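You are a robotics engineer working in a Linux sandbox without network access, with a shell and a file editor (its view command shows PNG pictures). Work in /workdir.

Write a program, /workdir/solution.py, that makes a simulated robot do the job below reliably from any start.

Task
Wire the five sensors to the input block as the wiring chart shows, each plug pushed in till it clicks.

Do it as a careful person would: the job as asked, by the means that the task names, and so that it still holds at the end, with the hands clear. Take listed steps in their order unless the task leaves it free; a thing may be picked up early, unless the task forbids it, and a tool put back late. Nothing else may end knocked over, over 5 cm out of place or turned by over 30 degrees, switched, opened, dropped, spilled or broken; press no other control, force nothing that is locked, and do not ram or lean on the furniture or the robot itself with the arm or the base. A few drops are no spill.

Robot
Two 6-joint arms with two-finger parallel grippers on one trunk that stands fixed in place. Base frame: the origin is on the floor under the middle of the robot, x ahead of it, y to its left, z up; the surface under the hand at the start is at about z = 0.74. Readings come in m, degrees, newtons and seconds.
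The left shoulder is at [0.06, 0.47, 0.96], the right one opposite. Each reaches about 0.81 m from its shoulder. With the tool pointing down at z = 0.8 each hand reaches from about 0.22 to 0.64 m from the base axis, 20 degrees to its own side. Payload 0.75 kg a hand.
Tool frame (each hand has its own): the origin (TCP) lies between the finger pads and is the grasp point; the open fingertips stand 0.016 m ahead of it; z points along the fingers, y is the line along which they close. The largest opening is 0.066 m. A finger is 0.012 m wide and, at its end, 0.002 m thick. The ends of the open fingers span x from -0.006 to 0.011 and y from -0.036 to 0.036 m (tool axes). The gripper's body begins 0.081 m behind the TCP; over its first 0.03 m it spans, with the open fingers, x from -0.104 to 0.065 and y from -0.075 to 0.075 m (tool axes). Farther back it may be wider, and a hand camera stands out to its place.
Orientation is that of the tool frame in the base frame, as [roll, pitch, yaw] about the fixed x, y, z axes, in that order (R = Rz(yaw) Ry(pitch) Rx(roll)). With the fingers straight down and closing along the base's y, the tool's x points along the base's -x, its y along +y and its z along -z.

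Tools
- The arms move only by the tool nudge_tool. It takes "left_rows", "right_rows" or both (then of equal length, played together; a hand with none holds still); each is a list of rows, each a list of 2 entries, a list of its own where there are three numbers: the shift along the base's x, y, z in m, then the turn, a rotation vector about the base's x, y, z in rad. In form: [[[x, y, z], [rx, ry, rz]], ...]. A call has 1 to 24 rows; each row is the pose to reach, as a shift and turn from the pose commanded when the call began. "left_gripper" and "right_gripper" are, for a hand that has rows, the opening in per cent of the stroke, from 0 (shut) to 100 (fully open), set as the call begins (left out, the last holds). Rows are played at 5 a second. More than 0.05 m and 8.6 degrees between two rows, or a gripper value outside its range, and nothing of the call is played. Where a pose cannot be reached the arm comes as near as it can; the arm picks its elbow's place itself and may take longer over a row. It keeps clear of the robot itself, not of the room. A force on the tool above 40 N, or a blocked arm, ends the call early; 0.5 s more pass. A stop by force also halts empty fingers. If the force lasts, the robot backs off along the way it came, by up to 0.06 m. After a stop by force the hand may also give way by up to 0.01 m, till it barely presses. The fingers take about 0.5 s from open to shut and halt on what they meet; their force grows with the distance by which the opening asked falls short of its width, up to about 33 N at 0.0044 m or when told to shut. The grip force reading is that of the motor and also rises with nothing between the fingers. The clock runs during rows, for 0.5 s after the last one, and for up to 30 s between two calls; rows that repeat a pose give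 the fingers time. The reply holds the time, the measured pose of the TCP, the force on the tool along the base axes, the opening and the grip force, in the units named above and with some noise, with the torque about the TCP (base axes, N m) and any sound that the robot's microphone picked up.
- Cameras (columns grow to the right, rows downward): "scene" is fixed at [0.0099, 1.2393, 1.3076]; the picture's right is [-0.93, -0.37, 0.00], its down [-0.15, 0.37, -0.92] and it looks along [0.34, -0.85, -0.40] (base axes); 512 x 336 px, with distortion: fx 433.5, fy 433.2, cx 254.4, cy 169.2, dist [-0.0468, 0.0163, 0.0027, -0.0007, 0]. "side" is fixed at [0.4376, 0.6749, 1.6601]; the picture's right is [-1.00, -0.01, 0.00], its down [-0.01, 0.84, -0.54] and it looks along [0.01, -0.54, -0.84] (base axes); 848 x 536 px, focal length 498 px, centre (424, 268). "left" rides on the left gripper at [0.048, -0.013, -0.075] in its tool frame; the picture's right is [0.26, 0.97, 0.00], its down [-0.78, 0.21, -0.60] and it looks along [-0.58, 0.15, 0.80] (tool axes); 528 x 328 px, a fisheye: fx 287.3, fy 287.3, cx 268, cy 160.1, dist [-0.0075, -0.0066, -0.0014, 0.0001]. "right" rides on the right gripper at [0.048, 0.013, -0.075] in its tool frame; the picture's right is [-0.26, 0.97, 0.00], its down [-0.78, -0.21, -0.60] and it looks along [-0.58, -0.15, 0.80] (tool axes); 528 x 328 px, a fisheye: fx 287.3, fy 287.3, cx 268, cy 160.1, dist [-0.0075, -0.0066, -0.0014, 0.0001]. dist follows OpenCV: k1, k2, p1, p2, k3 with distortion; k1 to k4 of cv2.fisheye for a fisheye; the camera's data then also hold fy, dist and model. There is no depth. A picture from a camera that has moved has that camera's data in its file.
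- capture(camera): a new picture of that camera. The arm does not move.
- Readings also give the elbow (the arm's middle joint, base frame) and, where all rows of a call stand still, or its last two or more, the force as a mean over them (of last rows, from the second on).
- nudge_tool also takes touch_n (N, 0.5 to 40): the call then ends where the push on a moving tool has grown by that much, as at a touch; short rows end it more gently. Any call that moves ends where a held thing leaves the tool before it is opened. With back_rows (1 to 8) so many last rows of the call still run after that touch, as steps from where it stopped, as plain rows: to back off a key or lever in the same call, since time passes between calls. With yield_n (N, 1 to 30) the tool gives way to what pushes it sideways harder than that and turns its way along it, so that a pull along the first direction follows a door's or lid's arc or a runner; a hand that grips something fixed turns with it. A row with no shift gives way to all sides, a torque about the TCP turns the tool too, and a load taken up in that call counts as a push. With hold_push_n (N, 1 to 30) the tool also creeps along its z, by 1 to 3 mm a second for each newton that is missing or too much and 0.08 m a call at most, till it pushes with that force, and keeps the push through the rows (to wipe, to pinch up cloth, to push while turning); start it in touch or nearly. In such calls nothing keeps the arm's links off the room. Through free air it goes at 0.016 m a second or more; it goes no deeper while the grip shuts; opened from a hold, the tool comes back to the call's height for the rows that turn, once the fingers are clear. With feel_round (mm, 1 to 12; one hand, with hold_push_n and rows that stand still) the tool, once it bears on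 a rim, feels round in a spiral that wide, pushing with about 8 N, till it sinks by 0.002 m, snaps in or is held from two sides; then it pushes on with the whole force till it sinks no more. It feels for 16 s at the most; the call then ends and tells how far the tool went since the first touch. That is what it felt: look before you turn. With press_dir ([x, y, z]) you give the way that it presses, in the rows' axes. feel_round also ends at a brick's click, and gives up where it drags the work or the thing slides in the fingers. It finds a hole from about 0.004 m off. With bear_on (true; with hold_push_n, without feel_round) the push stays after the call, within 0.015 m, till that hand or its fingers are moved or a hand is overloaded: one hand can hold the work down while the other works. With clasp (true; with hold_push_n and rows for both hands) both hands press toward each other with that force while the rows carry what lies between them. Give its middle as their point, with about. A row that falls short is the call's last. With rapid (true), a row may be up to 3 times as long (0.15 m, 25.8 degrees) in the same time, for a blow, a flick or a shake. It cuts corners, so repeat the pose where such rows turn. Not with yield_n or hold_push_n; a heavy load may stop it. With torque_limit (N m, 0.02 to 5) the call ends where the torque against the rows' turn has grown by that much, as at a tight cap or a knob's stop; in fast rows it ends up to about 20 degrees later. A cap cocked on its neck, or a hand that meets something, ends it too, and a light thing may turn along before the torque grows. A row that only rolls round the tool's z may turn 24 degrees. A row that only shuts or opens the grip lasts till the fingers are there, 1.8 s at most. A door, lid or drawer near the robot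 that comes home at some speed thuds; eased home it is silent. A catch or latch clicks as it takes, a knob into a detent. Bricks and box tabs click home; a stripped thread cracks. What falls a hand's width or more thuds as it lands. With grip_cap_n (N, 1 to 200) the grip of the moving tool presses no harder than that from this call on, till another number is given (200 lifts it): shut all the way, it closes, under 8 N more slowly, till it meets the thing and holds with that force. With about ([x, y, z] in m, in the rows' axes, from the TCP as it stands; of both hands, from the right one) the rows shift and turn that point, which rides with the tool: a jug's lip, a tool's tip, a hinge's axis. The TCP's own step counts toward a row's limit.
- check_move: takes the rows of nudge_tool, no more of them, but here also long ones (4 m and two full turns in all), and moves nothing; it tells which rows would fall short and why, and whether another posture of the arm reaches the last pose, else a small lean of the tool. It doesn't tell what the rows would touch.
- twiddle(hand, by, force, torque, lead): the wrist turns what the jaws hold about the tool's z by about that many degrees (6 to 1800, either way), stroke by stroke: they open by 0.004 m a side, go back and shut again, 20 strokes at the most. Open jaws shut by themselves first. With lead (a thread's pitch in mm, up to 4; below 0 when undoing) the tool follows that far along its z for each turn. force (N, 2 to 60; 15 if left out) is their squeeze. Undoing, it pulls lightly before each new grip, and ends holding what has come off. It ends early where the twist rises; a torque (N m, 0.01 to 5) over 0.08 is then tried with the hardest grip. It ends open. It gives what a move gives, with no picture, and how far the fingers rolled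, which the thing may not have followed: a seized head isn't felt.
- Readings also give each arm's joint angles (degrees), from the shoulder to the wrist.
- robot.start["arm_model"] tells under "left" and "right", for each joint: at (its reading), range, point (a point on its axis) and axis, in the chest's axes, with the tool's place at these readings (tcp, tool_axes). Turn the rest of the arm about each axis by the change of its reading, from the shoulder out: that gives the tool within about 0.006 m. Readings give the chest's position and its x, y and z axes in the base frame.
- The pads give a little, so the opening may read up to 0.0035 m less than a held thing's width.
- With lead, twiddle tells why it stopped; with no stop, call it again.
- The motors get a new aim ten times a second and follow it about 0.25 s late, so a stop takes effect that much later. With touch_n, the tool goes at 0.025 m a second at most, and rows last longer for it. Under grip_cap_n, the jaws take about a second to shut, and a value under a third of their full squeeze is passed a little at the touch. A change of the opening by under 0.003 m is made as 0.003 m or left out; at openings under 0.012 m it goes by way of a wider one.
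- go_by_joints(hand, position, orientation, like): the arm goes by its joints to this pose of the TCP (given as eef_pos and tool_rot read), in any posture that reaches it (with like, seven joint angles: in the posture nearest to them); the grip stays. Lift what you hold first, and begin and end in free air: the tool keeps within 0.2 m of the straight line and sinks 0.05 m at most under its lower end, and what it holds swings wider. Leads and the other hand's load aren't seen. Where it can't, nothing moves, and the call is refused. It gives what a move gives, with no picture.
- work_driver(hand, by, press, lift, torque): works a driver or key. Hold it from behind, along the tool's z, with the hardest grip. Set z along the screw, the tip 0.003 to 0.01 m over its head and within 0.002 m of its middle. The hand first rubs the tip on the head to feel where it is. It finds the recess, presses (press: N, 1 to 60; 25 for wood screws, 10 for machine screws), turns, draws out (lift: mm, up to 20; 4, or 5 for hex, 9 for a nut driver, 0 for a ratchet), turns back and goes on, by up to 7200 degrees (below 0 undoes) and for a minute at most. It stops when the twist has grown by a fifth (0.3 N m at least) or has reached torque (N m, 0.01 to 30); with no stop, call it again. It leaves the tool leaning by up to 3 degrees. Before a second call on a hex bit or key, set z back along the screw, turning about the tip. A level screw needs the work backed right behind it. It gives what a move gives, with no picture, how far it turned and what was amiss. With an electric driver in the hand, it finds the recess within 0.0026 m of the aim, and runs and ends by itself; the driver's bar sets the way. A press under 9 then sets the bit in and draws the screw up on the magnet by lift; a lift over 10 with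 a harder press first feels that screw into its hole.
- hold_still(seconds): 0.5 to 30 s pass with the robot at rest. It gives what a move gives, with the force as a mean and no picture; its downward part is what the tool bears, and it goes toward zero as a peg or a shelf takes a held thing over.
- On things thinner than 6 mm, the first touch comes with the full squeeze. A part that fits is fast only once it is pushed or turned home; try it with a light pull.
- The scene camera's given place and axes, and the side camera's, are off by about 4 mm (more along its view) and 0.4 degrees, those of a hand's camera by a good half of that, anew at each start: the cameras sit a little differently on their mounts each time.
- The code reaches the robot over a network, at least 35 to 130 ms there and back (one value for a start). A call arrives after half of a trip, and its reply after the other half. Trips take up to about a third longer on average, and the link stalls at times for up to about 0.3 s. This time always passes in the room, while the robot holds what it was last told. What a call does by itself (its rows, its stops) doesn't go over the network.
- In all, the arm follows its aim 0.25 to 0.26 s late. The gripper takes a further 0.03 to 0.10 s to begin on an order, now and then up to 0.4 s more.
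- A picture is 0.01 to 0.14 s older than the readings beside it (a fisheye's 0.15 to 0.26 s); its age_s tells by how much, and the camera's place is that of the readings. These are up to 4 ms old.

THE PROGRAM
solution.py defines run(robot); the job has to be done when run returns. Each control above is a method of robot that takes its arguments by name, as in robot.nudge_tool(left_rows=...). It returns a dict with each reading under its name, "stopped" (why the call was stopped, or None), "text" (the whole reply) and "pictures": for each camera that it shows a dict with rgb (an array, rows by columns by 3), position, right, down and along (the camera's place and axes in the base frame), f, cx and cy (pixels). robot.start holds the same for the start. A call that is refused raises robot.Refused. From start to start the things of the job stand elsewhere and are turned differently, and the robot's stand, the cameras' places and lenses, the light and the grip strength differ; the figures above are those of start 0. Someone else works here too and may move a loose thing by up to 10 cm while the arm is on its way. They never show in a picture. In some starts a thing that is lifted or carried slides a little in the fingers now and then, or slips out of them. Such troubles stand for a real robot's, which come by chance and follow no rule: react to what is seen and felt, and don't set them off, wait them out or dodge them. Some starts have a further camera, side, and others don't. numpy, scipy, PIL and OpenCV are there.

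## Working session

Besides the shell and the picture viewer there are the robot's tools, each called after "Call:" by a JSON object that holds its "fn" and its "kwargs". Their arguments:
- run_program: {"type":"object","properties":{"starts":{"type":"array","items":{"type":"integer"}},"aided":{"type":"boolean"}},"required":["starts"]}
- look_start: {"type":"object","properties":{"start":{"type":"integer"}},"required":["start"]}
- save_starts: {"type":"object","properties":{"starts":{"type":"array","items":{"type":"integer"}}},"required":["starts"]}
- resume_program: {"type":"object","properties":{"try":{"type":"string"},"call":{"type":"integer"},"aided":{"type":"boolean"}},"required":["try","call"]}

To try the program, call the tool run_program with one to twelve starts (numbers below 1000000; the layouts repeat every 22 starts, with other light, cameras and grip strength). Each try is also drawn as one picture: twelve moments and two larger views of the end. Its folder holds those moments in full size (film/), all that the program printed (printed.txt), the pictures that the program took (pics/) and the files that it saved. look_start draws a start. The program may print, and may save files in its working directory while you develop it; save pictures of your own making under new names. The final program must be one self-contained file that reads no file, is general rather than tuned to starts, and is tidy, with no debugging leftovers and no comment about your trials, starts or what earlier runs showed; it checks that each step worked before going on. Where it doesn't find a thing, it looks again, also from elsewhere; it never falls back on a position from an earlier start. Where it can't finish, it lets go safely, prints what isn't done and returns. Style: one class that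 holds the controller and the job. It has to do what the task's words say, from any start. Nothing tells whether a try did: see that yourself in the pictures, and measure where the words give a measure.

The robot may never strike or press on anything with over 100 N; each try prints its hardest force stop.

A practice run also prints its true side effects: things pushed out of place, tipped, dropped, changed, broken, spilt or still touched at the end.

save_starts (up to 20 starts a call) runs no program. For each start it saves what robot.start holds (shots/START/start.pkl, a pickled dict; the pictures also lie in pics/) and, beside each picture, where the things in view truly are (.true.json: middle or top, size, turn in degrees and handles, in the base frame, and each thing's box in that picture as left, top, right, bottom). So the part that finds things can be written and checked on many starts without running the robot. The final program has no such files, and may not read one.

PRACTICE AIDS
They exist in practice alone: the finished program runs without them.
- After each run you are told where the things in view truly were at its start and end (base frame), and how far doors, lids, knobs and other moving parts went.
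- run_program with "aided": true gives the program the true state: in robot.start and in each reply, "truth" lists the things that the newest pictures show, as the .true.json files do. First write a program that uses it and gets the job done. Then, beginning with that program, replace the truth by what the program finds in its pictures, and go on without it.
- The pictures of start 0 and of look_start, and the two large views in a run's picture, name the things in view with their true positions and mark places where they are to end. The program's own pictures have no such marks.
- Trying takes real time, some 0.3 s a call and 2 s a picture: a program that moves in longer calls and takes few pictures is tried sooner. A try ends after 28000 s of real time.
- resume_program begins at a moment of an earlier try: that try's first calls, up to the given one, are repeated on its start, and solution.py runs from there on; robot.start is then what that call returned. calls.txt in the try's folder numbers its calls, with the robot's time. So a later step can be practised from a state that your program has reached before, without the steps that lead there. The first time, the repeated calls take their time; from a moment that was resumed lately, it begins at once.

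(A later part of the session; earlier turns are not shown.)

```bash
cd /workdir && sed -n 420,1000p dev/main.py
```

```text
def finger_room(plug):
    """The best place for the fingers beside a plug: cost, place along it, opening and sideways shift."""
    clutter, options = (1 - plug.top.tones[..., 1]) * plug.top.seen, []
    for along in (-0.004, -0.007, -0.010, -0.001, 0.002):
        cost, inner = 40 * abs(along + 0.004), []
        for side in (1, -1):
            u, v = np.meshgrid(along + np.arange(-7, 8) * CELL, np.arange(0.0075, 0.0201, CELL / 2))
            strip = read_map(plug.top, clutter, [*plug.place[:2], plug.yaw], u, side * v).reshape(u.shape)
            blocked = np.r_[np.sort(strip, axis=1)[:, -2] > 0.55, True]
            first = blocked[:5].argmin()
            room = (first + blocked[first:].argmax()) * CELL / 2 + 0.0005
            cost += 4 * max(0, 1 - room / 0.008) ** 2
            inner.append(np.clip(0.0055 + room / 2, 0.0085, 0.012))
        options.append((cost, along, inner[0] + inner[1], (inner[0] - inner[1]) / 2))
    return min(options)


def hand_points(opening):
    """Points that outline the gripper, in the tool frame; the first eight are on the fingertips."""
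    points = [[x, y * side, TIP[2] - rise] for rise in (0, 0.012, 0.025, 0.04, 0.052, 0.065) for side in (1, -1)
              for x in (-0.0016 - max(0.2 * rise, 0.7 * rise - 0.02), 0.0088 + 0.33 * rise)
              for y in (opening / 2, opening / 2 + 0.002 + 0.3 * rise)]
    for z in (-0.081, -0.111):
        points += [[x, y, z] for x in (-0.025, 0.025) for y in np.linspace(-0.075, 0.075, 7)]
        points += [[x, y, z] for x in (-0.104, -0.078, -0.052, 0.065) for y in (-0.035, 0, 0.035)]
    return np.array(points)


def finger_outline(side):
    """Points on the edges of the open fingers' inner faces, in the tool frame."""
    points = []
    for y, front, rear in ((-side, 0.085, 0.359), (side, 0.20, 0.308)):
        corners = np.array([[-0.0016 - 0.03 * front, -0.014], [-0.0016, 0.016],
                            [0.0088, 0.016], [0.0088 + 0.02 * rear, -0.004]])
        for a, b, count in zip(corners, corners[1:], (10, 6, 10)):
            points += [[x, 0.0333 * y, z] for x, z in a + np.linspace(0.15, 0.85, count)[:, None] * (b - a)]
    return np.array(points)


# ---------------------------------------------------------------- controller and job

class Wiring:
    def __init__(self, robot):
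        self.robot = robot
        self.left, self.right = self.make_arm('left', 1, 'rail'), self.make_arm('right', -1, 'block')
        self.arms = (self.left, self.right)
        self.faces, self.chart = {}, None
        self.read(robot.start)

    # ------------------------------------------------------------ moving

    def make_arm(self, name, side, device):
        start = self.robot.start
        given, chest = start['arm_model'][name], np.array(start['chest position'])
        low, high = np.radians(given['range'])[JOINTS].T
        lines = np.array(given['axis'])[JOINTS]
        model = Record(q=np.radians(given['at'])[JOINTS], low=low + 0.02, high=high - 0.02,
                       lines=lines / np.linalg.norm(lines, axis=1)[:, None],
                       points=np.array(given['point'])[JOINTS] + chest,
                       tcp=np.array(given['tcp']) + chest, axes=square_up(given['tool_axes']).T)
        return Record(name=name, side=side, device=device, model=model, offset=np.zeros(6), lag=np.zeros(6),
                      mount=np.zeros(3), twist=np.zeros(3), free=None, studied=[], plugs=[], filled=[], held=None)

    def read(self, reply):
        """Take in the readings; arm.tcp and arm.axes are corrected by the calibration."""
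        self.reply = reply
        for arm in self.arms:
            coarse = np.radians(reply[arm.name + '_joint angles'])[JOINTS]
            axes = Rotation.from_euler('xyz', reply[arm.name + '_tool_rot'], degrees=True).as_matrix()
            fine = inverse(arm.model, np.array(reply[arm.name + '_eef_pos']), axes, coarse)
            arm.q = fine if fine is not None and np.abs(fine - coarse).max() < DEG else coarse
            arm.tcp, arm.axes, _ = forward(arm.model, arm.q + arm.offset)
            arm.gap = reply[arm.name + '_finger_gap']

    def angles(self, arm, tcp=None, angles=None):
        """Yaw, tilt and roll, with the yaw taken within the range of the last joint."""
        tcp, angles = (arm.tcp, angles_of(arm.axes)) if tcp is None else (tcp, np.array(angles, float))
        out = tcp - arm.model.points[0]
        neutral = np.arctan2(out[1], out[0])
        angles[0] = neutral + wrap(angles[0] - neutral)
        return angles

    def steps_to(self, arm, tcp, angles, pace):
        turn = self.angles(arm, tcp, angles) - self.angles(arm)
        return int(np.ceil(max(np.linalg.norm(tcp - arm.tcp) / 0.03, np.linalg.norm(turn) / (6 * DEG), 0.01) / pace))

    def path(self, arm, tcp, angles, count):
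        """Joint readings along the straight way to a pose, or None if the arm cannot follow it."""
        start, end = self.angles(arm), self.angles(arm, tcp, angles)
        q, way = arm.q + arm.offset, []
        for part in np.arange(1, count + 1) / count:
            q = inverse(arm.model, arm.tcp + part * (tcp - arm.tcp), attitude(*(start + part * (end - start))), q)
            if q is None:
                return None
            way.append(q - arm.offset)
        return way

    def nudge(self, ways, **options):
        """Play joint paths as rows, leading each joint by the slack that its friction takes up."""
        rows, before = {}, {}
        for arm, way in ways:
            origin, axes, _ = forward(arm.model, arm.q + arm.lag)
            q, lag, sense, rows[arm.name + '_rows'] = arm.q, arm.lag, np.zeros(6), []
            for goal in way:
                band = np.maximum(DEAD_BAND, np.abs(arm.lag)) if len(way) < 4 else DEAD_BAND
                lag, q = np.clip(lag + 10 * (goal - q), -band, band), goal
                tcp, turned, _ = forward(arm.model, q + lag)
                rows[arm.name + '_rows'].append([(tcp - origin).tolist(), turn_between(axes, turned).tolist()])
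            before[arm.name] = (arm.q, q, lag, np.abs(np.array(way) - arm.q).max(0))
        self.read(self.robot.nudge_tool(**rows, **options))
        for arm, _ in ways:
            was, goal, lag, travel = before[arm.name]
            moved = (np.abs(arm.q - was) > 0.12 * DEG) | (travel > 2 * DEG)
            arm.lag = np.where(moved, np.clip(lag, -DEAD_BAND, DEAD_BAND),
                               np.clip(goal + lag - arm.q, -2 * DEAD_BAND, 2 * DEAD_BAND))
            if self.reply['stopped']:
                arm.lag = np.zeros(6)
        return not self.reply['stopped']

    def move(self, *goals, within=None, pace=1., **options):
        """Take arms to (arm, tcp, angles) together; with within, trim till they are that near."""
        for _ in range(4 if within else 1):
            count = max(self.steps_to(*goal, pace) for goal in goals)
            ways = [(goal[0], self.path(*goal, count)) for goal in goals]
            if any(way is None for _, way in ways):
                return False
            if count > 22:
                return (self.nudge([(arm, way[:20]) for arm, way in ways], **options)
                        and self.move(*goals, within=within, pace=pace, **options))
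            if not self.nudge([(arm, way + way[-1:] * 2) for arm, way in ways], **options):
                return False
            goals = [goal for goal in goals if np.linalg.norm(goal[1] - goal[0].tcp) > (within or 1)]
            options = {key: value for key, value in options.items() if not key.endswith('_gripper')}
            if not goals:
                break
        return True

    # ------------------------------------------------------------ looking and calibrating

    def look(self, arm):
        """A picture of the hand's camera, placed by the calibration."""
        picture = self.robot.capture(camera=arm.name)['pictures'][arm.name]
        tcp, axes, _ = forward(arm.model, arm.q)
        seen_axes = square_up([picture['right'], picture['down'], picture['along']]).T
        view = Record(rgb=picture['rgb'].astype(np.float32), f=picture['f'], free=arm.free, q=arm.q,
                      centre=np.array([picture['cx'], picture['cy']]), lens=np.r_[picture['dist'][::-1], 1],
                      seat=axes.T @ (picture['position'] - tcp), seat_axes=axes.T @ seen_axes)
        return self.place_view(arm, view, arm.offset, arm.twist)

    @staticmethod
    def place_view(arm, view, offset, twist):
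        tcp, axes, _ = forward(arm.model, view.q + offset)
        view.place, view.axes = tcp + axes @ (view.seat + arm.mount), axes @ view.seat_axes @ spin(twist)
        return view

    def learn_fingers(self, arm, views):
        """Find what the open fingers hide, and from their outline how the camera sits on the hand."""
        light = cv2.GaussianBlur(np.max([view.rgb.max(-1) for view in views], 0), (0, 0), 0.7)
        dark = light < 0.42 * np.median(light[:70, 200:330])
        _, parts, stats, _ = cv2.connectedComponentsWithStats(cv2.erode((~dark).astype(np.uint8), np.ones((5, 5))))
        between = binary_fill_holes(parts == 1 + stats[1:, cv2.CC_STAT_AREA].argmax())
        arm.free = cv2.erode(between.astype(np.uint8), np.ones((3, 3)))
        edge = cv2.GaussianBlur(distance_transform_edt(~dark) - distance_transform_edt(dark), (0, 0), 1)
        camera = Record(**{**vars(views[0]), 'place': views[0].seat, 'axes': views[0].seat_axes})
        outline = finger_outline(arm.side)
        misfit = lambda mount: np.r_[map_coordinates(edge, project(camera, outline - mount).T[::-1], order=1,
                                                     mode='nearest'), mount / 0.003]
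        for loss in ('soft_l1', 'cauchy'):
            arm.mount = least_squares(misfit, arm.mount, loss=loss, x_scale=1e-3).x
        for view in views:
            view.free = arm.free
            self.place_view(arm, view, arm.offset, arm.twist)

    def adjust(self, arm):
        """Fit the joints' reading errors and the device's place to all marks seen. Gives the misfit in pixels."""
        spread = np.array([0.3, 0.6, 0.6, 2.5, 2.5, 2.5, 0.2, 0.2, 0.2]) * DEG

        def misfit(x):
            errors = [project(self.place_view(arm, view, x[:6], x[6:9]), on_face(x[9:], *view.marks.T[:3]))
                      - view.marks[:, 3:] for view in arm.studied]
            return np.r_[np.concatenate(errors).ravel() / 0.5, x[:9] / spread]

        x = least_squares(misfit, np.r_[arm.offset, arm.twist, self.face(arm)], loss='soft_l1', x_scale=0.01).x
        arm.offset, arm.twist, self.faces[arm.device] = x[:6], x[6:9], x[9:]
        self.read(self.reply)
        return 0.5 * np.median(np.abs(misfit(x)))

    def study(self, arm, view, reach):
        """Add a picture of the arm's device to its calibration."""
        arm.studied.append(view)
        for reach in (reach, 0.006):
            view.marks = face_marks(view, arm.device, self.face(arm), reach)
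            error = self.adjust(arm)
        print(arm.name, len(view.marks), round(error, 2), self.face(arm).round(4), np.degrees(arm.offset).round(2))

    def face_goal(self, arm, u, distance, height, yaw):
        """A goal from which the camera faces the point u of the arm's device."""
        yaw = self.face(arm)[2] + yaw * DEG
        tcp = on_face(self.face(arm), u, height) - distance * heading(yaw)
        return self.first_free((arm, tcp, (yaw, tilt * DEG, -arm.side * roll * DEG))
                               for tilt, roll in ((9, 0), (12, 12), (15, 24), (20, 36)))

    def find_devices(self):
        """Find the sensor rail and the input block, and calibrate each arm on its device."""
        views = {arm.name: [] for arm in self.arms}
        for x, spread, tilt in ((0.38, 0.27, -25), (0.33, 0.27, 5), (0.31, 0.2, 28)):
            self.move(*[(arm, np.array([x, 0.06 + arm.side * spread, 1.0]), (0, tilt * DEG, 0)) for arm in self.arms],
                      left_gripper=100, right_gripper=100)
            for arm in self.arms:
                views[arm.name].append(self.look(arm))
        for arm in self.arms:
            self.learn_fingers(arm, views[arm.name])
            self.locate_device(arm, views[arm.name][1:])
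        for shot in ((0, 0.20, 0.13, 0), (0, 0.16, 0.10, 30), (0, 0.16, 0.10, -30), (0, 0.12, 0.07, 0),
                     (0.07, 0.08, 0.045, 0), (-0.07, 0.08, 0.045, 0)):
            goals = [goal for goal in (self.face_goal(arm, *shot) for arm in self.arms) if goal]
            if goals and self.move(*goals):
                for arm, _, _ in goals:
                    self.study(arm, self.look(arm), 0.012 if len(arm.studied) > 1 else 0.018)
        for arm in self.arms:
            if sum(len(view.marks) for view in arm.studied) < 15 or self.adjust(arm) > 0.8:
                raise RuntimeError(f'the sockets of the {arm.device} could not be measured')

    def locate_device(self, arm, views):
        for y, tilt in ((0.34, 25), (0.12, 25), (0.25, 38), (0.42, 15), (None, None)):
            score, face = max((find_face(view, arm.device, view.place[1]) for view in views), key=lambda f: f[0])
            print(arm.name, arm.mount.round(4), score, face)
            if score > 0.58:
                self.faces[arm.device] = face
                return
            if y is not None:
                self.move((arm, np.array([0.3, 0.06 + arm.side * y, 1.0]), (0, tilt * DEG, 0)))
                views = [self.look(arm)]
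        raise RuntimeError(f'the {arm.device} was not found')

    def study_chart(self):
        """Read from the chart which input each sensor goes to."""
        arm, front = self.left, self.faces['rail'][0]
        digits = block_digits(self.right.studied, self.faces['block'])
        self.move(self.rest(self.left), self.rest(self.right))
        for back, aside, z, tilt in ((0.18, 0.03, 1.08, 18), (0.13, 0.08, 1.1, 12), (0.25, -0.03, 1.04, 26)):
            views = []
            for yaw in (10, -10, -30):
                if self.move((arm, np.array([front - back, self.middle() + aside, z]), (yaw * DEG, tilt * DEG, 0))):
                    views.append(self.look(arm))
            score, foot = find_chart(views) if views else (0, None)
            inputs = read_chart(views, foot, digits) if score > 0.5 else None
            if inputs is not None:
                self.chart = foot
                self.move(self.rest(arm))
                return inputs
        raise RuntimeError('the wiring chart could not be read')

    # ------------------------------------------------------------ places

    def face(self, arm):
        return self.faces[arm.device]

    def middle(self):
        return (self.faces['rail'][1] + self.faces['block'][1]) / 2

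    def rest(self, arm):
        return arm, np.array([min(self.face(arm)[0] - 0.17, 0.38), self.middle() + arm.side * 0.3, 0.98]), (0, 0, 0)

    def clear(self, tcp, angles, opening, margin=0.004):
        """Whether the gripper keeps off the devices, the chart and the robot's stand in this pose."""
< truncated lines 267-301 >
...r plugs, leads and devices."""
        arm, tcp, angles = goal
        options = {} if opening is None else {arm.name + '_gripper': 100 * opening / STROKE}
        start, end = self.angles(arm), self.angles(*goal)
        for rise in (0, 0.04, 0.09):
            level = max(min(arm.tcp[2], tcp[2]), TABLE + 0.08) + rise
            corners = [np.r_[point[:2], max(point[2], level)] for point in (arm.tcp, tcp)]
            if all(self.clear(corners[0] + part * (corners[1] - corners[0]), start + part * (end - start),
                              max(arm.gap, opening or 0)) for part in np.linspace(0.05, 0.95, 12)):
                break
        if corners[0][2] > arm.tcp[2] + 0.004:
            self.move((arm, corners[0], start))
        if corners[1][2] > tcp[2] + 0.004:
            self.move((arm, corners[1], end), **options)
        if self.move(goal, **options):
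            return True
        return not self.reply['stopped'] and self.move(self.rest(arm)) and self.move(goal, **options)

    # ------------------------------------------------------------ finding plugs

    def gaze(self, arm, target, yaw, distance):
        """A goal from which the camera looks down on a point of the table, with the camera's top towards yaw."""
        sight = np.array([-0.42, 0.14 * arm.side, 0.9]) * distance
        seat = np.array([0.048, -0.013 * arm.side, -0.075])
        leans = sorted(product((-22, -35, -8, 8), (0, 12, -12, 24, -24)), key=lambda a: abs(a[0] + 22) + abs(a[1]))
        leans = [(yaw, tilt * DEG, roll * DEG) for tilt, roll in leans]
        return self.first_free((arm, target - attitude(*angles) @ (seat + sight), angles) for angles in leans)

    def plugs_in(self, arm, view, centre, reach):
        """The loose plugs that a picture shows."""
        plugs = find_plugs(top_view(view, self.faces, centre, reach))
        for other in self.arms:
            taken = [on_face(self.face(other), SLOTS[other.device][slot], 0, -SEATED) for slot in other.filled]
            taken += [self.held_place(other)] if other.held else []
            for place in taken:
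                image = view.place + (place - view.place) * (PLUG_Z - view.place[2]) / (place[2] - view.place[2])
                plugs = [plug for plug in plugs if np.linalg.norm(plug.place - image) > 0.016]
        return plugs

    def survey(self, arms, wanted):
        """Find the loose plugs on the side of each arm, from more places while some are missing."""
        found = {arm.name: [] for arm in arms}
        for index, (back, out) in enumerate(((0.16, 0.30), (0.06, 0.33), (0.10, 0.16), (0.14, 0.44), (0.24, 0.22))):
            goals = []
            for arm in arms:
                if index < 2 or len(found[arm.name]) < wanted:
                    target = np.array([self.face(arm)[0] - back, self.middle() + arm.side * out, PLUG_Z])
                    goals += [(goal, target) for goal in [self.gaze(arm, target, arm.side * 90 * DEG, 0.36)] if goal]
            for goal, target in goals:
                arm = goal[0]
                if self.travel(goal, STROKE):
                    plugs = self.plugs_in(arm, self.look(arm), target, (0.17, 0.22))
                    own = [plug for plug in plugs if arm.side * (plug.place[1] - self.middle()) > -0.03]
                    found[arm.name] = distinct(found[arm.name] + own)
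        for arm in arms:
            arm.plugs = found[arm.name]
            print('survey', arm.name, [(*p.place[:2].round(3).tolist(), round(p.yaw / DEG), round(p.score, 2)) for p in arm.plugs])

    def look_closely(self, arm, plug):
        """The same plug as seen from close above, or None if it is not there any more."""
        goal = self.gaze(arm, plug.place, plug.yaw, 0.22) or self.gaze(arm, plug.place, arm.side * 90 * DEG, 0.25)
        if not goal or not self.travel(goal, STROKE):
            return None
        plugs = self.plugs_in(arm, self.look(arm), plug.place, (0.07, 0.07))
        return next((seen for seen in plugs if np.linalg.norm(seen.place - plug.place) < 0.009), None)

    # ------------------------------------------------------------ taking plugs

    def plan_grasp(self, arm, plug, tilt):
        """The cheapest way to take a plug, if possible with the hand tilted as its socket needs."""
        cost, along, opening, shift = finger_room(plug)
        point = plug.place + along * heading(plug.yaw) + shift * heading(plug.yaw + np.pi / 2)
        leans = product({tilt, 10 * DEG, -10 * DEG, -28 * DEG}, np.array([0, 6, -6, 12, -12, 18, -18, 24, -24]) * DEG)
        price = lambda lean: (lean[0] != tilt) * (1 + 0.1 * abs(lean[0] - tilt)) + (abs(lean[1]) / (16 * DEG)) ** 2
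        for lean in sorted(leans, key=price):
            angles = (plug.yaw, *lean)
            for width in (opening, min(opening, 0.019)):
                axes = attitude(*angles)
                depth = (PLUG_Z - TABLE + ((hand_points(width)[:8] - TIP) @ axes.T)[:, 2].min()) / -axes[2, 2]
                tcp = point - axes @ (TIP - [0, 0, depth])
                if (depth > 0.0012 and self.clear(tcp, angles, width) and self.reachable(arm, tcp, angles)
                        and self.reachable(arm, tcp + [0, 0, 0.07], angles)):
                    return Record(cost=cost + price(lean), tcp=tcp, angles=angles, opening=width)
        return Record(cost=np.inf)

    def grip(self, arm, opening):
        self.nudge([(arm, [arm.q] * 2)], **{arm.name + '_gripper': 100 * opening / STROKE})

    def holds(self, arm):
        return arm.held is not None and 0.0105 < arm.gap < 0.0145

    def held_place(self, arm):
        return arm.tcp + arm.axes @ arm.held.place

    def pick(self, arm, plug, tilt, limit):
        """Take a plug by its body with the fingertips on the table, if that costs less than limit."""
        plug = self.look_closely(arm, plug)
        plan = self.plan_grasp(arm, plug, tilt) if plug else Record(cost=np.inf)
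        print('pick', arm.name, plug and (plug.place.round(4), round(plug.yaw / DEG), round(plug.score, 2)), vars(plan))
        if plan.cost >= limit or not self.travel((arm, plan.tcp + [0, 0, 0.07], plan.angles), plan.opening):
            return False
        for rise, pace in ((0.032, 0.7), (0.016, 0.3), (-0.003, 0.25)):
            self.move((arm, plan.tcp + [0, 0, rise], plan.angles), pace=pace)
        lowest = (arm.tcp + hand_points(plan.opening)[:8] @ arm.axes.T)[:, 2].min()
        self.grip(arm, 0)
        place = arm.axes.T @ (np.r_[plug.place[:2], min(lowest, TABLE + 0.002) + PLUG_Z - TABLE] - arm.tcp)
        arm.held = Record(place=place * [1, 0, 1], tilt=self.angles(arm)[1])
        print('  lowest', round(lowest - TABLE, 4), 'gap', arm.gap, 'place', place.round(4))
        if self.holds(arm):
            self.peek(arm, 'grasp')
            return True
        self.let_go(arm)
        return False

    def peek(self, arm, tag):
        view = self.look(arm)
        view.tag, view.held, view.gap = tag, arm.held, arm.gap

    def let_go(self, arm):
        """Open the fingers a little and draw them off the plug."""
        self.grip(arm, 0.024)
        arm.held = None
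        self.move((arm, arm.tcp - 0.035 * arm.axes[:, 2], self.angles(arm)), pace=0.5)

    def carry_goal(self, arm, place, yaw, roll):
        """The goal that puts the held plug, level, at a place."""
        angles = (yaw, arm.held.tilt, roll)
        return arm, place - attitude(*angles) @ arm.held.place, angles

    def shift_goal(self, arm, shift):
        return arm, arm.tcp + shift, self.angles(arm)

    def find_partner(self, arm, other, wanted):
        """Draw the held plug outward and see which plug on the other side follows it."""
        before = other.plugs
        place = self.held_place(arm)
        aside = np.clip(self.face(arm)[0] - 0.08 - place[0], -0.015, 0)
        self.move(self.shift_goal(arm, [0, 0, PLUG_Z + 0.016 - place[2]]), pace=0.5)
        self.move(self.shift_goal(arm, [aside, arm.side * TUG, 0]), pace=0.4)
        self.survey([other], wanted)
        gone = lambda plug, plugs: all(np.linalg.norm(plug.place - p.place) > 0.005 for p in plugs)
        pairs = [(new.place - old.place, new) for new in other.plugs if gone(new, before)
                 for old in before if gone(old, other.plugs)]
        pairs = [(arm.side * shift[1], new) for shift, new in pairs if np.linalg.norm(shift) < 1.35 * TUG]
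        pairs.sort(key=lambda pair: -pair[0])
        print('tug', [(round(a, 4), round(np.linalg.norm(b.place - self.held_place(arm)), 3)) for a, b in pairs])
        if not pairs or pairs[0][0] < 0.5 * TUG:
            return None
        rivals = [shift for shift, new in pairs if new is not pairs[0][1]]
        return pairs[0][1] if max(rivals, default=0) < 0.65 * pairs[0][0] else None

    def take_lead(self, slots, wanted):
        """Get the two plugs of one lead into the two hands."""
        tilts = {arm.name: self.socket_tilt(arm, slots[arm.name]) for arm in self.arms}
        for attempt in range(6):
            self.survey(self.arms, wanted)
            offers = [(self.plan_grasp(arm, plug, tilts[arm.name]).cost + 8 * (self.face(arm)[0] - plug.place[0])
                       + 4 * (1 - plug.score), arm, plug) for arm in self.arms for plug in arm.plugs]
            if not offers:
                continue
            _, arm, plug = min(offers, key=lambda offer: offer[0])
            other = self.arms[arm is self.left]
            if not self.pick(arm, plug, tilts[arm.name], 9):
                continue
            for tug in range(6):
                partner = self.find_partner(arm, other, wanted)
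                if not self.holds(arm):
                    break
                limit = 1.5 + tug
                if (partner and self.plan_grasp(other, partner, tilts[other.name]).cost < limit
                        and self.pick(other, partner, tilts[other.name], limit + 0.7)):
                    return
            self.put_down(arm)
        raise RuntimeError('no lead could be taken by both ends')

    def put_down(self, arm):
        if self.holds(arm):
            self.move(self.shift_goal(arm, [0, 0, PLUG_Z + 0.002 - self.held_place(arm)[2]]), pace=0.5)
        self.let_go(arm)

    # ------------------------------------------------------------ plugging in

    def socket_roll(self, arm, slot, held):
        """The least roll with which a plug held that way can be pushed into a socket, or None."""
        holder, face = Record(held=held), self.face(arm)
        for roll in -arm.side * np.arange(0, 46, 5) * DEG:
            _, tcp, angles = self.carry_goal(holder, on_face(face, SLOTS[arm.device][slot], 0, -SEATED), face[2], roll)
            if self.clear(tcp, angles, 0.024, 0.002) and self.reachable(arm, tcp + 0.008 * heading(face[2]), angles):
                return roll
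        return None

    def socket_tilt(self, arm, slot):
        """The tilt with which the arm should take the plug for a socket."""
        for tilt in np.arange(10, 46, 5) * DEG:
            place = TIP - [0, 0, 0.006] + 0.004 * attitude(0, tilt, 0)[0]
            roll = self.socket_roll(arm, slot, Record(place=place, tilt=tilt - 1.5 * DEG))
            if roll is not None and abs(roll) < 32 * DEG + 0.3 * tilt:
                return tilt
        raise RuntimeError(f'a socket of the {arm.device} is out of reach')

    def socket_goal(self, arm, slot, out, up=0., aside=0.):
        """The goal that holds the plug's middle that far before a socket."""
        place = on_face(self.face(arm), SLOTS[arm.device][slot] + aside, up, -out)
        return self.carry_goal(arm, place, self.face(arm)[2], self.socket_roll(arm, slot, arm.held))

    def push_home(self, arm, slot):
        """Bring the held plug to its socket and push it in till it clicks."""
        for out, pace in ((0.048, 0.7), (0.037, 0.3), (0.028, 0.2)):
            self.move(self.socket_goal(arm, slot, out), pace=pace)
        self.peek(arm, 'socket')
        ahead, mouth = heading(self.face(arm)[2]), on_face(self.face(arm), SLOTS[arm.device][slot], 0)
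        clicked = False
        for force in (0, 5, 10, 14, 18, 22, 26, 30):
            out = np.clip((mouth - self.held_place(arm)) @ ahead - 0.0015, 0.012, 0.022)
            way = self.path(*self.socket_goal(arm, slot, out), 1)
            jacobian = forward(arm.model, way[0] + arm.offset)[2]
            sense = np.clip(np.linalg.solve(jacobian, np.r_[ahead, 0, 0, 0]) / 0.5, -1, 1)
            self.aim(arm, way[0] + sense * DEAD_BAND + jacobian[:3].T @ ahead * force / STIFFNESS, 3)
            print('push', arm.name, slot, force, (self.reply['stopped'] or '')[30:60], self.reply.get('heard'),
                  ((self.held_place(arm) - mouth) * 1e3).round(1), np.degrees(self.angles(arm) - self.socket_goal(arm, slot, out)[2]).round(1),
                  np.round(self.reply[arm.name + '_mean force']), self.reply[arm.name + '_moment'])
            clicked = 'snap' in str(self.reply.get('heard'))
            if clicked or self.reply['stopped']:
                break
        self.aim(arm, arm.q, 2)
        return clicked

    def aim(self, arm, target, count):
        """Lead the joints' aim evenly to a target, however far the arm stays behind it."""
        start = arm.q + arm.lag
        origin, axes, _ = forward(arm.model, start)
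        poses = [forward(arm.model, start + min(step / count, 1) * (target - start)) for step in range(1, count + 3)]
        rows = [[(tcp - origin).tolist(), turn_between(axes, turned).tolist()] for tcp, turned, _ in poses]
        self.read(self.robot.nudge_tool(**{arm.name + '_rows': rows}))
        arm.lag = np.zeros(6) if self.reply['stopped'] else target - arm.q

    def wire(self, slots, wanted):
        self.take_lead(slots, wanted)
        self.move(*[self.shift_goal(arm, [min(0, self.face(arm)[0] - 0.045 - self.held_place(arm)[0]), -arm.side * 0.015,
                                          CARRY_Z - self.held_place(arm)[2]]) for arm in self.arms], pace=0.6)
        for arm in self.arms:
            self.peek(arm, 'lifted')
        self.move(*[self.socket_goal(arm, slots[arm.name], 0.05, CARRY_Z - SOCKET_Z) for arm in self.arms], pace=0.8)
        for arm in self.arms:
            self.peek(arm, 'carried')
        for arm in self.arms:
            if self.holds(arm) and self.push_home(arm, slots[arm.name]):
                arm.filled.append(slots[arm.name])
                self.peek(arm, 'seated')
                self.let_go(arm)
            else:
                print('FAILED', arm.name, arm.gap)
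                self.peek(arm, 'failed')
                raise RuntimeError('no click')

    def work(self):
        self.find_devices()
        inputs = self.study_chart()
        for done, sensor in enumerate(np.argsort(inputs)):
            print('=====', list(SENSORS)[sensor], inputs[sensor] + 1)
            self.wire({'left': sensor, 'right': inputs[sensor]}, len(SENSORS) - done)
        for arm in self.arms:
            self.travel(self.rest(arm), STROKE)


def run(robot):
    Wiring(robot).work()
```

```bash
cd /workdir && sed -n 682,724p dev/main.py; echo ------; cat dev/wrap.py; echo ------; cat dev/rec.py; echo ------; cat dev/t13.py; echo -----; cat dev/res.py; echo ----; cat lg.sh; cat show.py; ls runs
```

```text
        return arm, np.array([min(self.face(arm)[0] - 0.17, 0.38), self.middle() + arm.side * 0.3, 0.98]), (0, 0, 0)

    def clear(self, tcp, angles, opening, margin=0.004):
        """Whether the gripper keeps off the devices, the chart and the robot's stand in this pose."""
        points = tcp + hand_points(opening) @ attitude(*angles).T
        margin = np.where(np.arange(len(points)) < 16, margin / 4, margin)
        height = points[:, 2] - TABLE

        def local(face):
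            out = points[:, :2] - face[:2]
            return np.abs(out @ heading(face[2] - np.pi / 2)[:2]), out @ heading(face[2])[:2]

        hit = (points[:, 0] < STAND_FRONT) & (points[:, 2] < STAND_TOP)
        for kind, face in self.faces.items():
            u, w = local(face)
            for half, front, back, top in BOXES[kind]:
                hit |= (u < half + margin) & (w > front - margin) & (w < back + margin) & (height < top + margin)
        if self.chart is not None:
            u, w = local(self.chart)
            hit |= (u < 0.23) & (height < 0.28) & (w > height * np.tan(CHART_LEAN) - 0.015)
        return not hit.any()

    def reachable(self, arm, tcp, angles):
        """Whether the arm has this pose with its elbow and wrist well bent."""
        model = arm.model
        wrist = tcp + attitude(*angles) @ model.axes.T @ (model.points[4] - model.tcp)
        span = np.linalg.norm(model.points[[1, 4]] - model.points[2], axis=1).sum()
        if not 0.2 < np.linalg.norm(wrist - model.points[1]) < span - 0.016:
            return False
        home = Record(model=model, q=model.q, offset=0, tcp=model.tcp, axes=model.axes)
        way = self.path(home, tcp, angles, 5)
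        return way is not None and way[-1][4] > 15 * DEG

    def first_free(self, goals, opening=STROKE):
        """The first of these goals that is in reach and clear of everything."""
        return next((goal for goal in goals if self.clear(*goal[1:], opening) and self.reachable(*goal)), None)

    def travel(self, goal, opening=None):
        """Go to a goal high enough to pass over plugs, leads and devices."""
        arm, tcp, angles = goal
        options = {} if opening is None else {arm.name + '_gripper': 100 * opening / STROKE}
        start, end = self.angles(arm), self.angles(*goal)
        for rise in (0, 0.04, 0.09):
------
import sys; sys.path.insert(0,'/workdir/dev')
import main, rec, traceback, numpy as np
def run(robot):
    r=rec.Rec(robot); w=main.Wiring(r); views=[]; log=open('log.txt','w')
    main.print=lambda *a: print(f'[{len(r.log)}]',*a,file=log,flush=True)
    look=w.look
    def look2(arm,*a,**k):
        v=look(arm,*a,**k); views.append((len(r.log),arm.name,v)); return v
    w.look=look2
    move=w.move
    def move2(*g,**k):
        n=len(r.log); ok=move(*g,**k)
        main.print('   move',len(r.log)-n,ok,[(a.name,p.round(3).tolist(),np.degrees(o).round().tolist(),((a.tcp-p)*1e3).round(1).tolist()) for a,p,o in g],w.reply['stopped'] or '',w.reply.get('heard','')); return ok
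    w.move=move2
    try: w.work()
    except Exception: traceback.print_exc(file=sys.stdout)
    finally:
        r.save(dict(faces=w.faces,chart=w.chart,arms=[{k:v for k,v in vars(a).items() if k not in('studied','plugs')} for a in w.arms],views=[(i,n,{k:x for k,x in vars(v).items() if k not in('rgb','free')}) for i,n,v in views]))
------
"""Record / replay wrappers for development."""
import pickle, numpy as np, cv2, glob, traceback, time
def slim(r):
    r=dict(r); r['pictures']={c:dict(p,rgb=cv2.imencode('.png',p['rgb'])[1]) for c,p in (r.get('pictures') or {}).items()}; return r
class Rec:
    def __init__(s,robot): s.robot=robot; s.start=robot.start; s.Refused=robot.Refused; s.log=[]
    def __getattr__(s,name):
        def call(**kw):
            try: r=getattr(s.robot,name)(**kw)
            except s.Refused as e:
                s.log.append((name,kw,str(e))); print('REFUSED',name,e); raise
            s.log.append((name,kw,slim(r))); return r
        return call
    def save(s,extra=None): pickle.dump(dict(start=slim(s.start),log=s.log,extra=extra),open('rec.pkl','wb'))
class End(BaseException): pass
class Replay:
    class Refused(Exception): pass
    def __init__(s,run,stop=None):
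        s.run=run; d=pickle.load(open(run+'/rec.pkl','rb')); s.start=d['start']; s.log=d['log']; s.extra=d['extra']; s.i=0; s.stop=stop or len(s.log)
    def __getattr__(s,name):
        def call(**kw):
            while s.i<s.stop and s.log[s.i][0]!=name:
                if name!='capture': return s.last
                s.i+=1
            if s.i>=s.stop: raise End()
            n,k,r=s.log[s.i]; s.i+=1
            if isinstance(r,str): raise s.Refused(r)
            r=dict(r); r['pictures']={c:dict(p,rgb=cv2.imdecode(p['rgb'],1)) for c,p in r['pictures'].items()}
            if name!='capture': s.last=r
            return r
        return call

def load(run):
    "recorded run -> dict with views (Records with rgb, free)"
    from types import SimpleNamespace as R
    if not run.startswith('runs'): run=sorted(glob.glob('runs/'+(run if '_' in run else '*_start'+run)))[-1]
    d=pickle.load(open(run+'/rec.pkl','rb')); d['run']=run; d['arms']={a['name']:R(**a) for a in d['extra']['arms']}; d['views']=[]
    for i,n,v in d['extra']['views']:
        r=d['log'][i-1][2]
        d['views'].append(R(call=i,arm=n,truth=r.get('truth'),rgb=cv2.imdecode(r['pictures'][n]['rgb'],1).astype(np.float32),free=d['arms'][n].free,**v))
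    return d
------
import sys; sys.path.insert(0,'dev'); sys.path.insert(0,'.')
from main import *; import rec; from ih import inhand; from mont import mont
def strip(view,mount,held,half=0.001):
    camera = Record(**{**vars(view), 'place': view.seat + mount, 'axes': view.seat_axes, 'free': np.ones(view.rgb.shape[:2], np.uint8)})
    axis = attitude(0, held.tilt, 0)[0]
    u, v = grid(0.045, half, 0.00025)
    patch, _ = sample(camera, camera.rgb, held.place + u[..., None] * axis + v[..., None] * [0, 1, 0])
    return camera, axis, u[0], patch
def edges(view,mount,held):
    camera,axis,u,patch=strip(view,mount,held)
    step=np.gradient(cv2.GaussianBlur(np.log(patch.max(-1).mean(0)+12)[None],(0,0),2.5)[0])/0.25
    eye=camera.place-held.place; behind=eye@axis; above=np.linalg.norm(eye-behind*axis); out=[]
    for along,radius,sign in ((-0.025,0.0025,-1),(0.0075,0.0068,1)):
        due=along+(along-behind)*radius/(above-radius)
        s=sign*step*(abs(u-due)<0.010); i=s.argmax(); out+=[(u[i]-due)*1e3,s[i]]
    return out
if __name__=='__main__':
  ims=[];lab=[]
  for run in sys.argv[1:]:
    vs=inhand(run); d=rec.load(run)
    for v in vs:
        v0=[x for x in d['views'] if x.arm==v.arm][0]; v.seat,v.seat_axes=v0.seat,v0.seat_axes
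    for side in ('left','right'):
        line=''
        for v in vs:
            if v.arm!=side: continue
            if v.tag=='grasp':
                if 'lif' in line: print(line)
                line=f'{run[-2:]} {side[0]} {v.call:4d} '
            e=edges(v,v.A.mount,v.held); line+=f"|{v.tag[:3]} {v.true['tilt'] if v.true else 0:3d} {e[0]:4.1f} {e[2]:4.1f}"
        if 'lif' in line: print(line)
-----
"helpers to resume a dev run with the calibration of an earlier one"
import sys, pickle; sys.path.insert(0,'/workdir/dev')
import main, rec, numpy as np
def revive(robot,run):
    d=pickle.load(open('/workdir/runs/'+run+'/rec.pkl','rb')); r=rec.Rec(robot)
    now=dict(robot.start); r.start=dict(now,arm_model=d['start']['arm_model']); r.start['chest position']=d['start']['chest position']
    w=main.Wiring(r); w.faces=d['extra']['faces']; w.chart=d['extra']['chart']
    for arm,a in zip(w.arms,d['extra']['arms']):
        for k in ('offset','mount','twist','free'): setattr(arm,k,a[k])
    w.read(now); return w,r,d
----
#!/bin/bash
# lg.sh run [pattern]
f=$(ls -d runs/*$1* | tail -1)/log.txt
grep -v "   move" $f | sed 's/np.float64//g; s/array//g; s/; the commanded pose is now the measured one//; s/stopped in row [0-9]* (\(left\|right\) hand)://' | sed -E 's/([0-9]\.[0-9]{4})[0-9]+/\1/g' | grep -E "${2:-.}" | cut -c1-${3:-230}
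import sys; sys.path.insert(0,'dev')
import rec,numpy as np
from mont import mont
# show.py run:call,call,a-b ...  [c=cols] [s=scale] [z=crop]
ims=[];lab=[];cols=3;sc=1;crop=0
for a in sys.argv[1:]:
    if a.startswith('c='): cols=int(a[2:]); continue
    if a.startswith('s='): sc=float(a[2:]); continue
    if a.startswith('z='): crop=1; continue
    run,sel=a.split(':'); d=rec.load(run)
    for t in sel.split(','):
        lo,hi=(t.split('-')+[t])[:2]
        for v in d['views']:
            if int(lo)<=v.call<=int(hi): ims.append(v.rgb[::-1,::-1,::-1].astype(np.uint8)); lab.append(f'{run}:{v.call}{v.arm[0]}')
if crop: ims=[i[90:,150:380] for i in ims]
mont(ims,cols,'v/a.png',sc,lab)
003_start0
004_start0
004_start2
004_start3
005_start0
006_start0
007_start0
008_start1
008_start6
009_start0
009_start13
009_start17
009_start18
009_start21
009_start28
009_start5
009_start9
010_start2
011_start10
011_start2
011_start3
011_start4
011_start7
011_start8
012_start10
013_start2
013_start4
013_start7
013_start8
```

View /workdir/start0/pics/000_side.png

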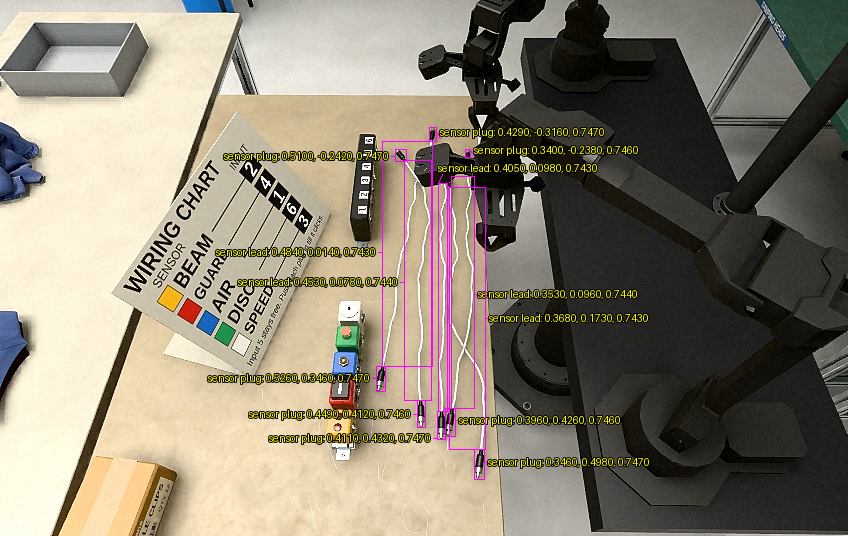

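```bash
cd /workdir && ls runs/013_start7 runs/013_start7/film | head -40; ./lg.sh 013_start7 "=====|pick|lowest|tug|push|survey" 200 | head -70; tail -3 runs/013_start7/calls.txt | cut -c1-200
```

```text
runs/013_start7:
calls.txt
film
film.png
log.txt
pics
printed.txt
rec.pkl
solution.py

runs/013_start7/film:
00_0s.png
01_22s.png
02_56s.png
03_78s.png
04_101s.png
05_128s.png
06_171s.png
07_215s.png
08_268s.png
09_335s.png
10_445s.png
11_533s.png
[35] ===== AIR 1
[43] survey left [(0.348, 0.508, 90, (0.94)), (0.463, 0.504, 90, (0.93)), (0.439, 0.436, 93, (0.92)), (0.311, 0.375, 89, (0.92)), (0.475, 0.352, 95, (0.8))]
[43] survey right [(0.305, -0.297, -92, (0.92)), (0.467, -0.236, -88, (0.92)), (0.348, -0.164, -91, (0.92)), (0.486, -0.316, -89, (0.92)), (0.478, -0.169, -89, (0.84))]
[45] pick right (([ 0.4866, -0.3157,  0.747 ]), -89, (0.93)) {'cost': (0.0), 'tcp': ([ 0.4865, -0.3134,  0.7572]), 'angles': ((-1.5541), (0.1745), (0.0)), 'opening': (0.024)}
[50]   lowest -0.0008 gap 0.0126 place [-0.0008  0.0002  0.0106]
[59] survey left [(0.464, 0.504, 90, (0.94)), (0.348, 0.507, 91, (0.93)), (0.44, 0.436, 93, (0.92)), (0.311, 0.375, 89, (0.91)), (0.478, 0.325, 92, (0.87))]
[59] tug [((0.0276), (0.671))]
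[67] survey left [(0.463, 0.504, 90, (0.94)), (0.348, 0.507, 91, (0.93)), (0.439, 0.436, 93, (0.93)), (0.311, 0.375, 90, (0.92)), (0.479, 0.291, 91, (0.88))]
[67] tug [((0.0341), (0.669))]
[75] survey left [(0.464, 0.504, 90, (0.94)), (0.348, 0.508, 91, (0.93)), (0.44, 0.436, 93, (0.92)), (0.311, 0.375, 89, (0.92)), (0.48, 0.26, 92, (0.88))]
[75] tug [((0.0309), (0.667))]
[77] pick left (([0.4802, 0.2594, 0.747 ]), 92, (0.92)) {'cost': (0.8125), 'tcp': ([0.4793, 0.2567, 0.7594]), 'angles': ((1.6019), (0.1745), (-0.2094)), 'opening': (0.0205)}
[83]   lowest -0.001 gap 0.0122 place [-0.0016  0.0034  0.0126]
[95] push left 2 0  None [-22.7   0.   -0.6] [ 0.2 -0.  -0.3] [-6.  1.  2.] [0.0, -0.15, -0.06]
[96] push left 2 5  None [-20.7  -0.1  -0.5] [ 0.3 -0.1 -0.2] [-12.   2.   1.] [-0.13, -0.05, 0.04]
[97] push left 2 10  None [-18.6  -0.5  -0.5] [ 0.1  0.2 -0.3] [-12.   0.  -1.] [0.06, 0.29, -0.03]
[98] push left 2 14  None [-17.5  -0.6  -0.6] [ 0.1  0.1 -0.3] [-23.   2.   1.] [-0.18, 0.2, 0.1]
[99] push left 2 18  snap [-13.4  -0.6  -0.1] [ 0.   0.6 -0.4] [-21.   1.  -4.] [-0.18, 0.16, 0.03]
[108] push right 0 0  None [-23.5   0.8  -0.7] [-0.2 -0.2  0.1] [-9. -9.  1.] [0.15, -0.15, -0.05]
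[109] push right 0 5  None [-22.2   0.5  -0.7] [ 0.3  0.4 -0.3] [-6. -1. -1.] [-0.06, 0.27, 0.11]
[110] push right 0 10  None [-19.7   0.6  -0.1] [ 0.6  0.6 -0.2] [-17.  -7.  -2.] [0.06, -0.08, 0.11]
[111] push right 0 14  None [-16.2   0.6  -0.3] [ 0.6  0.8 -0.4] [-19.  -7.  -1.] [0.03, 0.23, 0.07]
[112] push right 0 18  snap [-14.    1.3  -0. ] [ 0.4  0.8 -0.3] [-27. -10.   1.] [0.05, 0.12, 0.04]
[116] ===== BEAM 2
[124] survey left [(0.463, 0.504, 90, (0.94)), (0.348, 0.508, 91, (0.93)), (0.439, 0.436, 93, (0.92)), (0.311, 0.375, 89, (0.91))]
[124] survey right [(0.305, -0.297, -93, (0.93)), (0.467, -0.236, -89, (0.93)), (0.348, -0.164, -91, (0.92)), (0.477, -0.169, -89, (0.85))]
[126] pick right (([ 0.4678, -0.2358,  0.747 ]), -89, (0.92)) {'cost': (0.0), 'tcp': ([ 0.4677, -0.2336,  0.7572]), 'angles': ((-1.5457), (0.1745), (0.0)), 'opening': (0.024)}
[131]   lowest -0.0007 gap 0.0126 place [-0.0017  0.0007  0.0104]
[138] survey left [(0.463, 0.504, 89, (0.94)), (0.349, 0.508, 90, (0.93)), (0.311, 0.375, 89, (0.92)), (0.441, 0.405, 94, (0.92))]
[138] tug [((0.0305), (0.673))]
[140] pick left (([0.4408, 0.405 , 0.747 ]), 94, (0.92)) {'cost': (0.1406), 'tcp': ([0.4397  , 0.4025  , 0.7586]), 'angles': ((1.6398), (0.1745), (-0.1047)), 'opening': (0.024)}
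[145]   lowest -0.0015 gap 0.0126 place [-0.0015  0.0018  0.0116]
[157] push left 0 0  None [-22.2  -0.5   0.1] [-0.5 -0.4  0. ] [-7. -0.  2.] [0.04, -0.19, 0.0]
[158] push left 0 5  None [-20.1  -0.2   0.2] [-0.5 -0.3 -0.1] [-11.  -0.   1.] [0.04, -0.11, -0.07]
[159] push left 0 10  None [-17.6  -0.3  -0. ] [-0.5 -0.2 -0.1] [-16.  -0.   1.] [0.04, 0.05, -0.03]
[160] push left 0 14  snap [-13.9  -0.4   0.1] [-0.5  0.3  0.2] [-18.  -0.  -1.] [0.02, 0.03, 0.02]
[169] push right 1 0  None [-23.3  -0.    0.2] [-0.1 -0.1  0.1] [-8. -9.  2.] [-0.14, 0.04, 0.01]
[170] push right 1 5  None [-22.1  -0.2   0.1] [0.4 0.1 0.1] [-10.  -5.  -0.] [0.0, 0.15, 0.02]
[171] push right 1 10  None [-19.1   0.4  -1. ] [0.5 0.5 0.1] [-10.   0.   2.] [-0.07, 0.2, -0.05]
[172] push right 1 14  None [-18.3   0.9  -0.9] [ 0.6  0.5 -0. ] [-23.  -9.  -0.] [0.14, 0.16, -0.02]
[173] push right 1 18  None [-17.6   1.2  -1. ] [ 0.6  0.4 -0.2] [-22.  -4.   0.] [-0.1, 0.3, 0.0]
[174] push right 1 22  snap [-13.8   1.   -0.4] [ 0.8  0.8 -0.1] [-26.  -5.  -2.] [-0.04, 0.43, 0.04]
[178] ===== SPEED 3
[186] survey left [(0.464, 0.503, 90, (0.93)), (0.348, 0.507, 91, (0.93)), (0.312, 0.375, 89, (0.92))]
[186] survey right [(0.305, -0.297, -92, (0.93)), (0.348, -0.164, -91, (0.92)), (0.477, -0.169, -90, (0.9))]
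[188] pick right (([ 0.4784, -0.169 ,  0.747 ]), -90, (0.92)) {'cost': (0.0), 'tcp': ([ 0.4784 , -0.1667,  0.7572]), 'angles': ((-1.5716), (0.1745), (0.0)), 'opening': (0.024)}
[193]   lowest -0.0008 gap 0.0126 place [-0.0003  0.0019  0.0103]
[200] survey left [(0.348, 0.508, 91, (0.93)), (0.312, 0.375, 89, (0.92)), (0.463, 0.475, 89, (0.81))]
[200] tug [((0.0287), (0.673))]
[202] pick left (([0.4636, 0.4742, 0.747 ]), 89, (0.75)) {'cost': (0.5625), 'tcp': ([0.4608, 0.4715, 0.7598]), 'angles': ((1.5561), (0.1745), (-0.2094)), 'opening': (0.024)}
[207]   lowest 0.0124 gap 0.0 place [0.0047 0.0041 0.0239]
[216] survey left [(0.349, 0.508, 91, (0.94)), (0.311, 0.375, 89, (0.92)), (0.463, 0.443, 88, (0.87))]
[216] tug [((0.0313), (0.673))]
[218] pick left (([0.4637, 0.4429, 0.747 ]), 89, (0.81)) {'cost': (0.5625), 'tcp': ([0.4609, 0.4403, 0.7598]), 'angles': ((1.5573), (0.1745), (-0.2094)), 'opening': (0.024)}
[223]   lowest -0.0013 gap 0.0122 place [-0.0024  0.0004  0.0131]
[235] push left 4 0  None [-23.5   0.2  -0.1] [-0.5 -0.5  0.5] [-9.  4.  2.] [-0.06, -0.13, -0.03]
[236] push left 4 5  None [-23.4   0.   -0.1] [-0.4 -0.6  0.2] [-12.   3.   4.] [0.02, 0.02, 0.04]
[237] push left 4 10  None [-23.   -0.1  -0. ] [-0.1 -0.4  0.3] [-16.   3.   5.] [-0.04, 0.27, 0.12]
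[238] push left 4 14  None [-17.3  -0.3   1.4] [-0.8  0.5  0.1] [-14.   1.  -2.] [-0.02, 0.42, 0.02]
[239] push left 4 18  snap [-14.3  -0.4   1.2] [-0.8  0.2  0.3] [-24.   3.  -1.] [-0.09, 0.01, 0.01]
[248] push right 2 0  None [-22.8   0.4  -0.3] [-0.2 -0.2 -0.1] [-10.  -9.   2.] [0.13, -0.2, -0.01]
[249] push right 2 5  None [-20.9   0.2  -0.5] [0.3 0.  0.1] [-5. -1. -0.] [-0.08, 0.26, -0.04]
[250] push right 2 10  None [-18.7   0.6  -0.5] [ 0.3  0.1 -0.1] [-18.  -9.  -0.] [0.16, -0.03, 0.05]
[251] push right 2 14  None [-15.8   0.4  -0.5] [ 0.6  0.5 -0.1] [-19.  -6.  -1.] [0.0, 0.34, 0.0]
[252] push right 2 18  snap [-14.1   0.9  -0.5] [ 0.6  0.2 -0.4] [-30. -11.   2.] [0.05, -0.03, 0.07]
[256] ===== GUARD 4
[264] survey left [(0.348, 0.507, 90, (0.93)), (0.311, 0.375, 89, (0.92))]
[264] survey right [(0.305, -0.297, -92, (0.93)), (0.348, -0.164, -90, (0.92))]
[266] pick left (([0.3484, 0.508 , 0.747 ]), 91, (0.93)) {'cost': (0.0), 'tcp': ([0.3483, 0.5058, 0.7572]), 'angles': ((1.5868), (0.1745), (0.0)), 'opening': (0.024)}
[271]   lowest -0.0016 gap 0.0126 place [-0.     -0.0029  0.0105]
381 527.3 s nudge_tool
382 530.1 s nudge_tool
383 532.8 s nudge_tool
```

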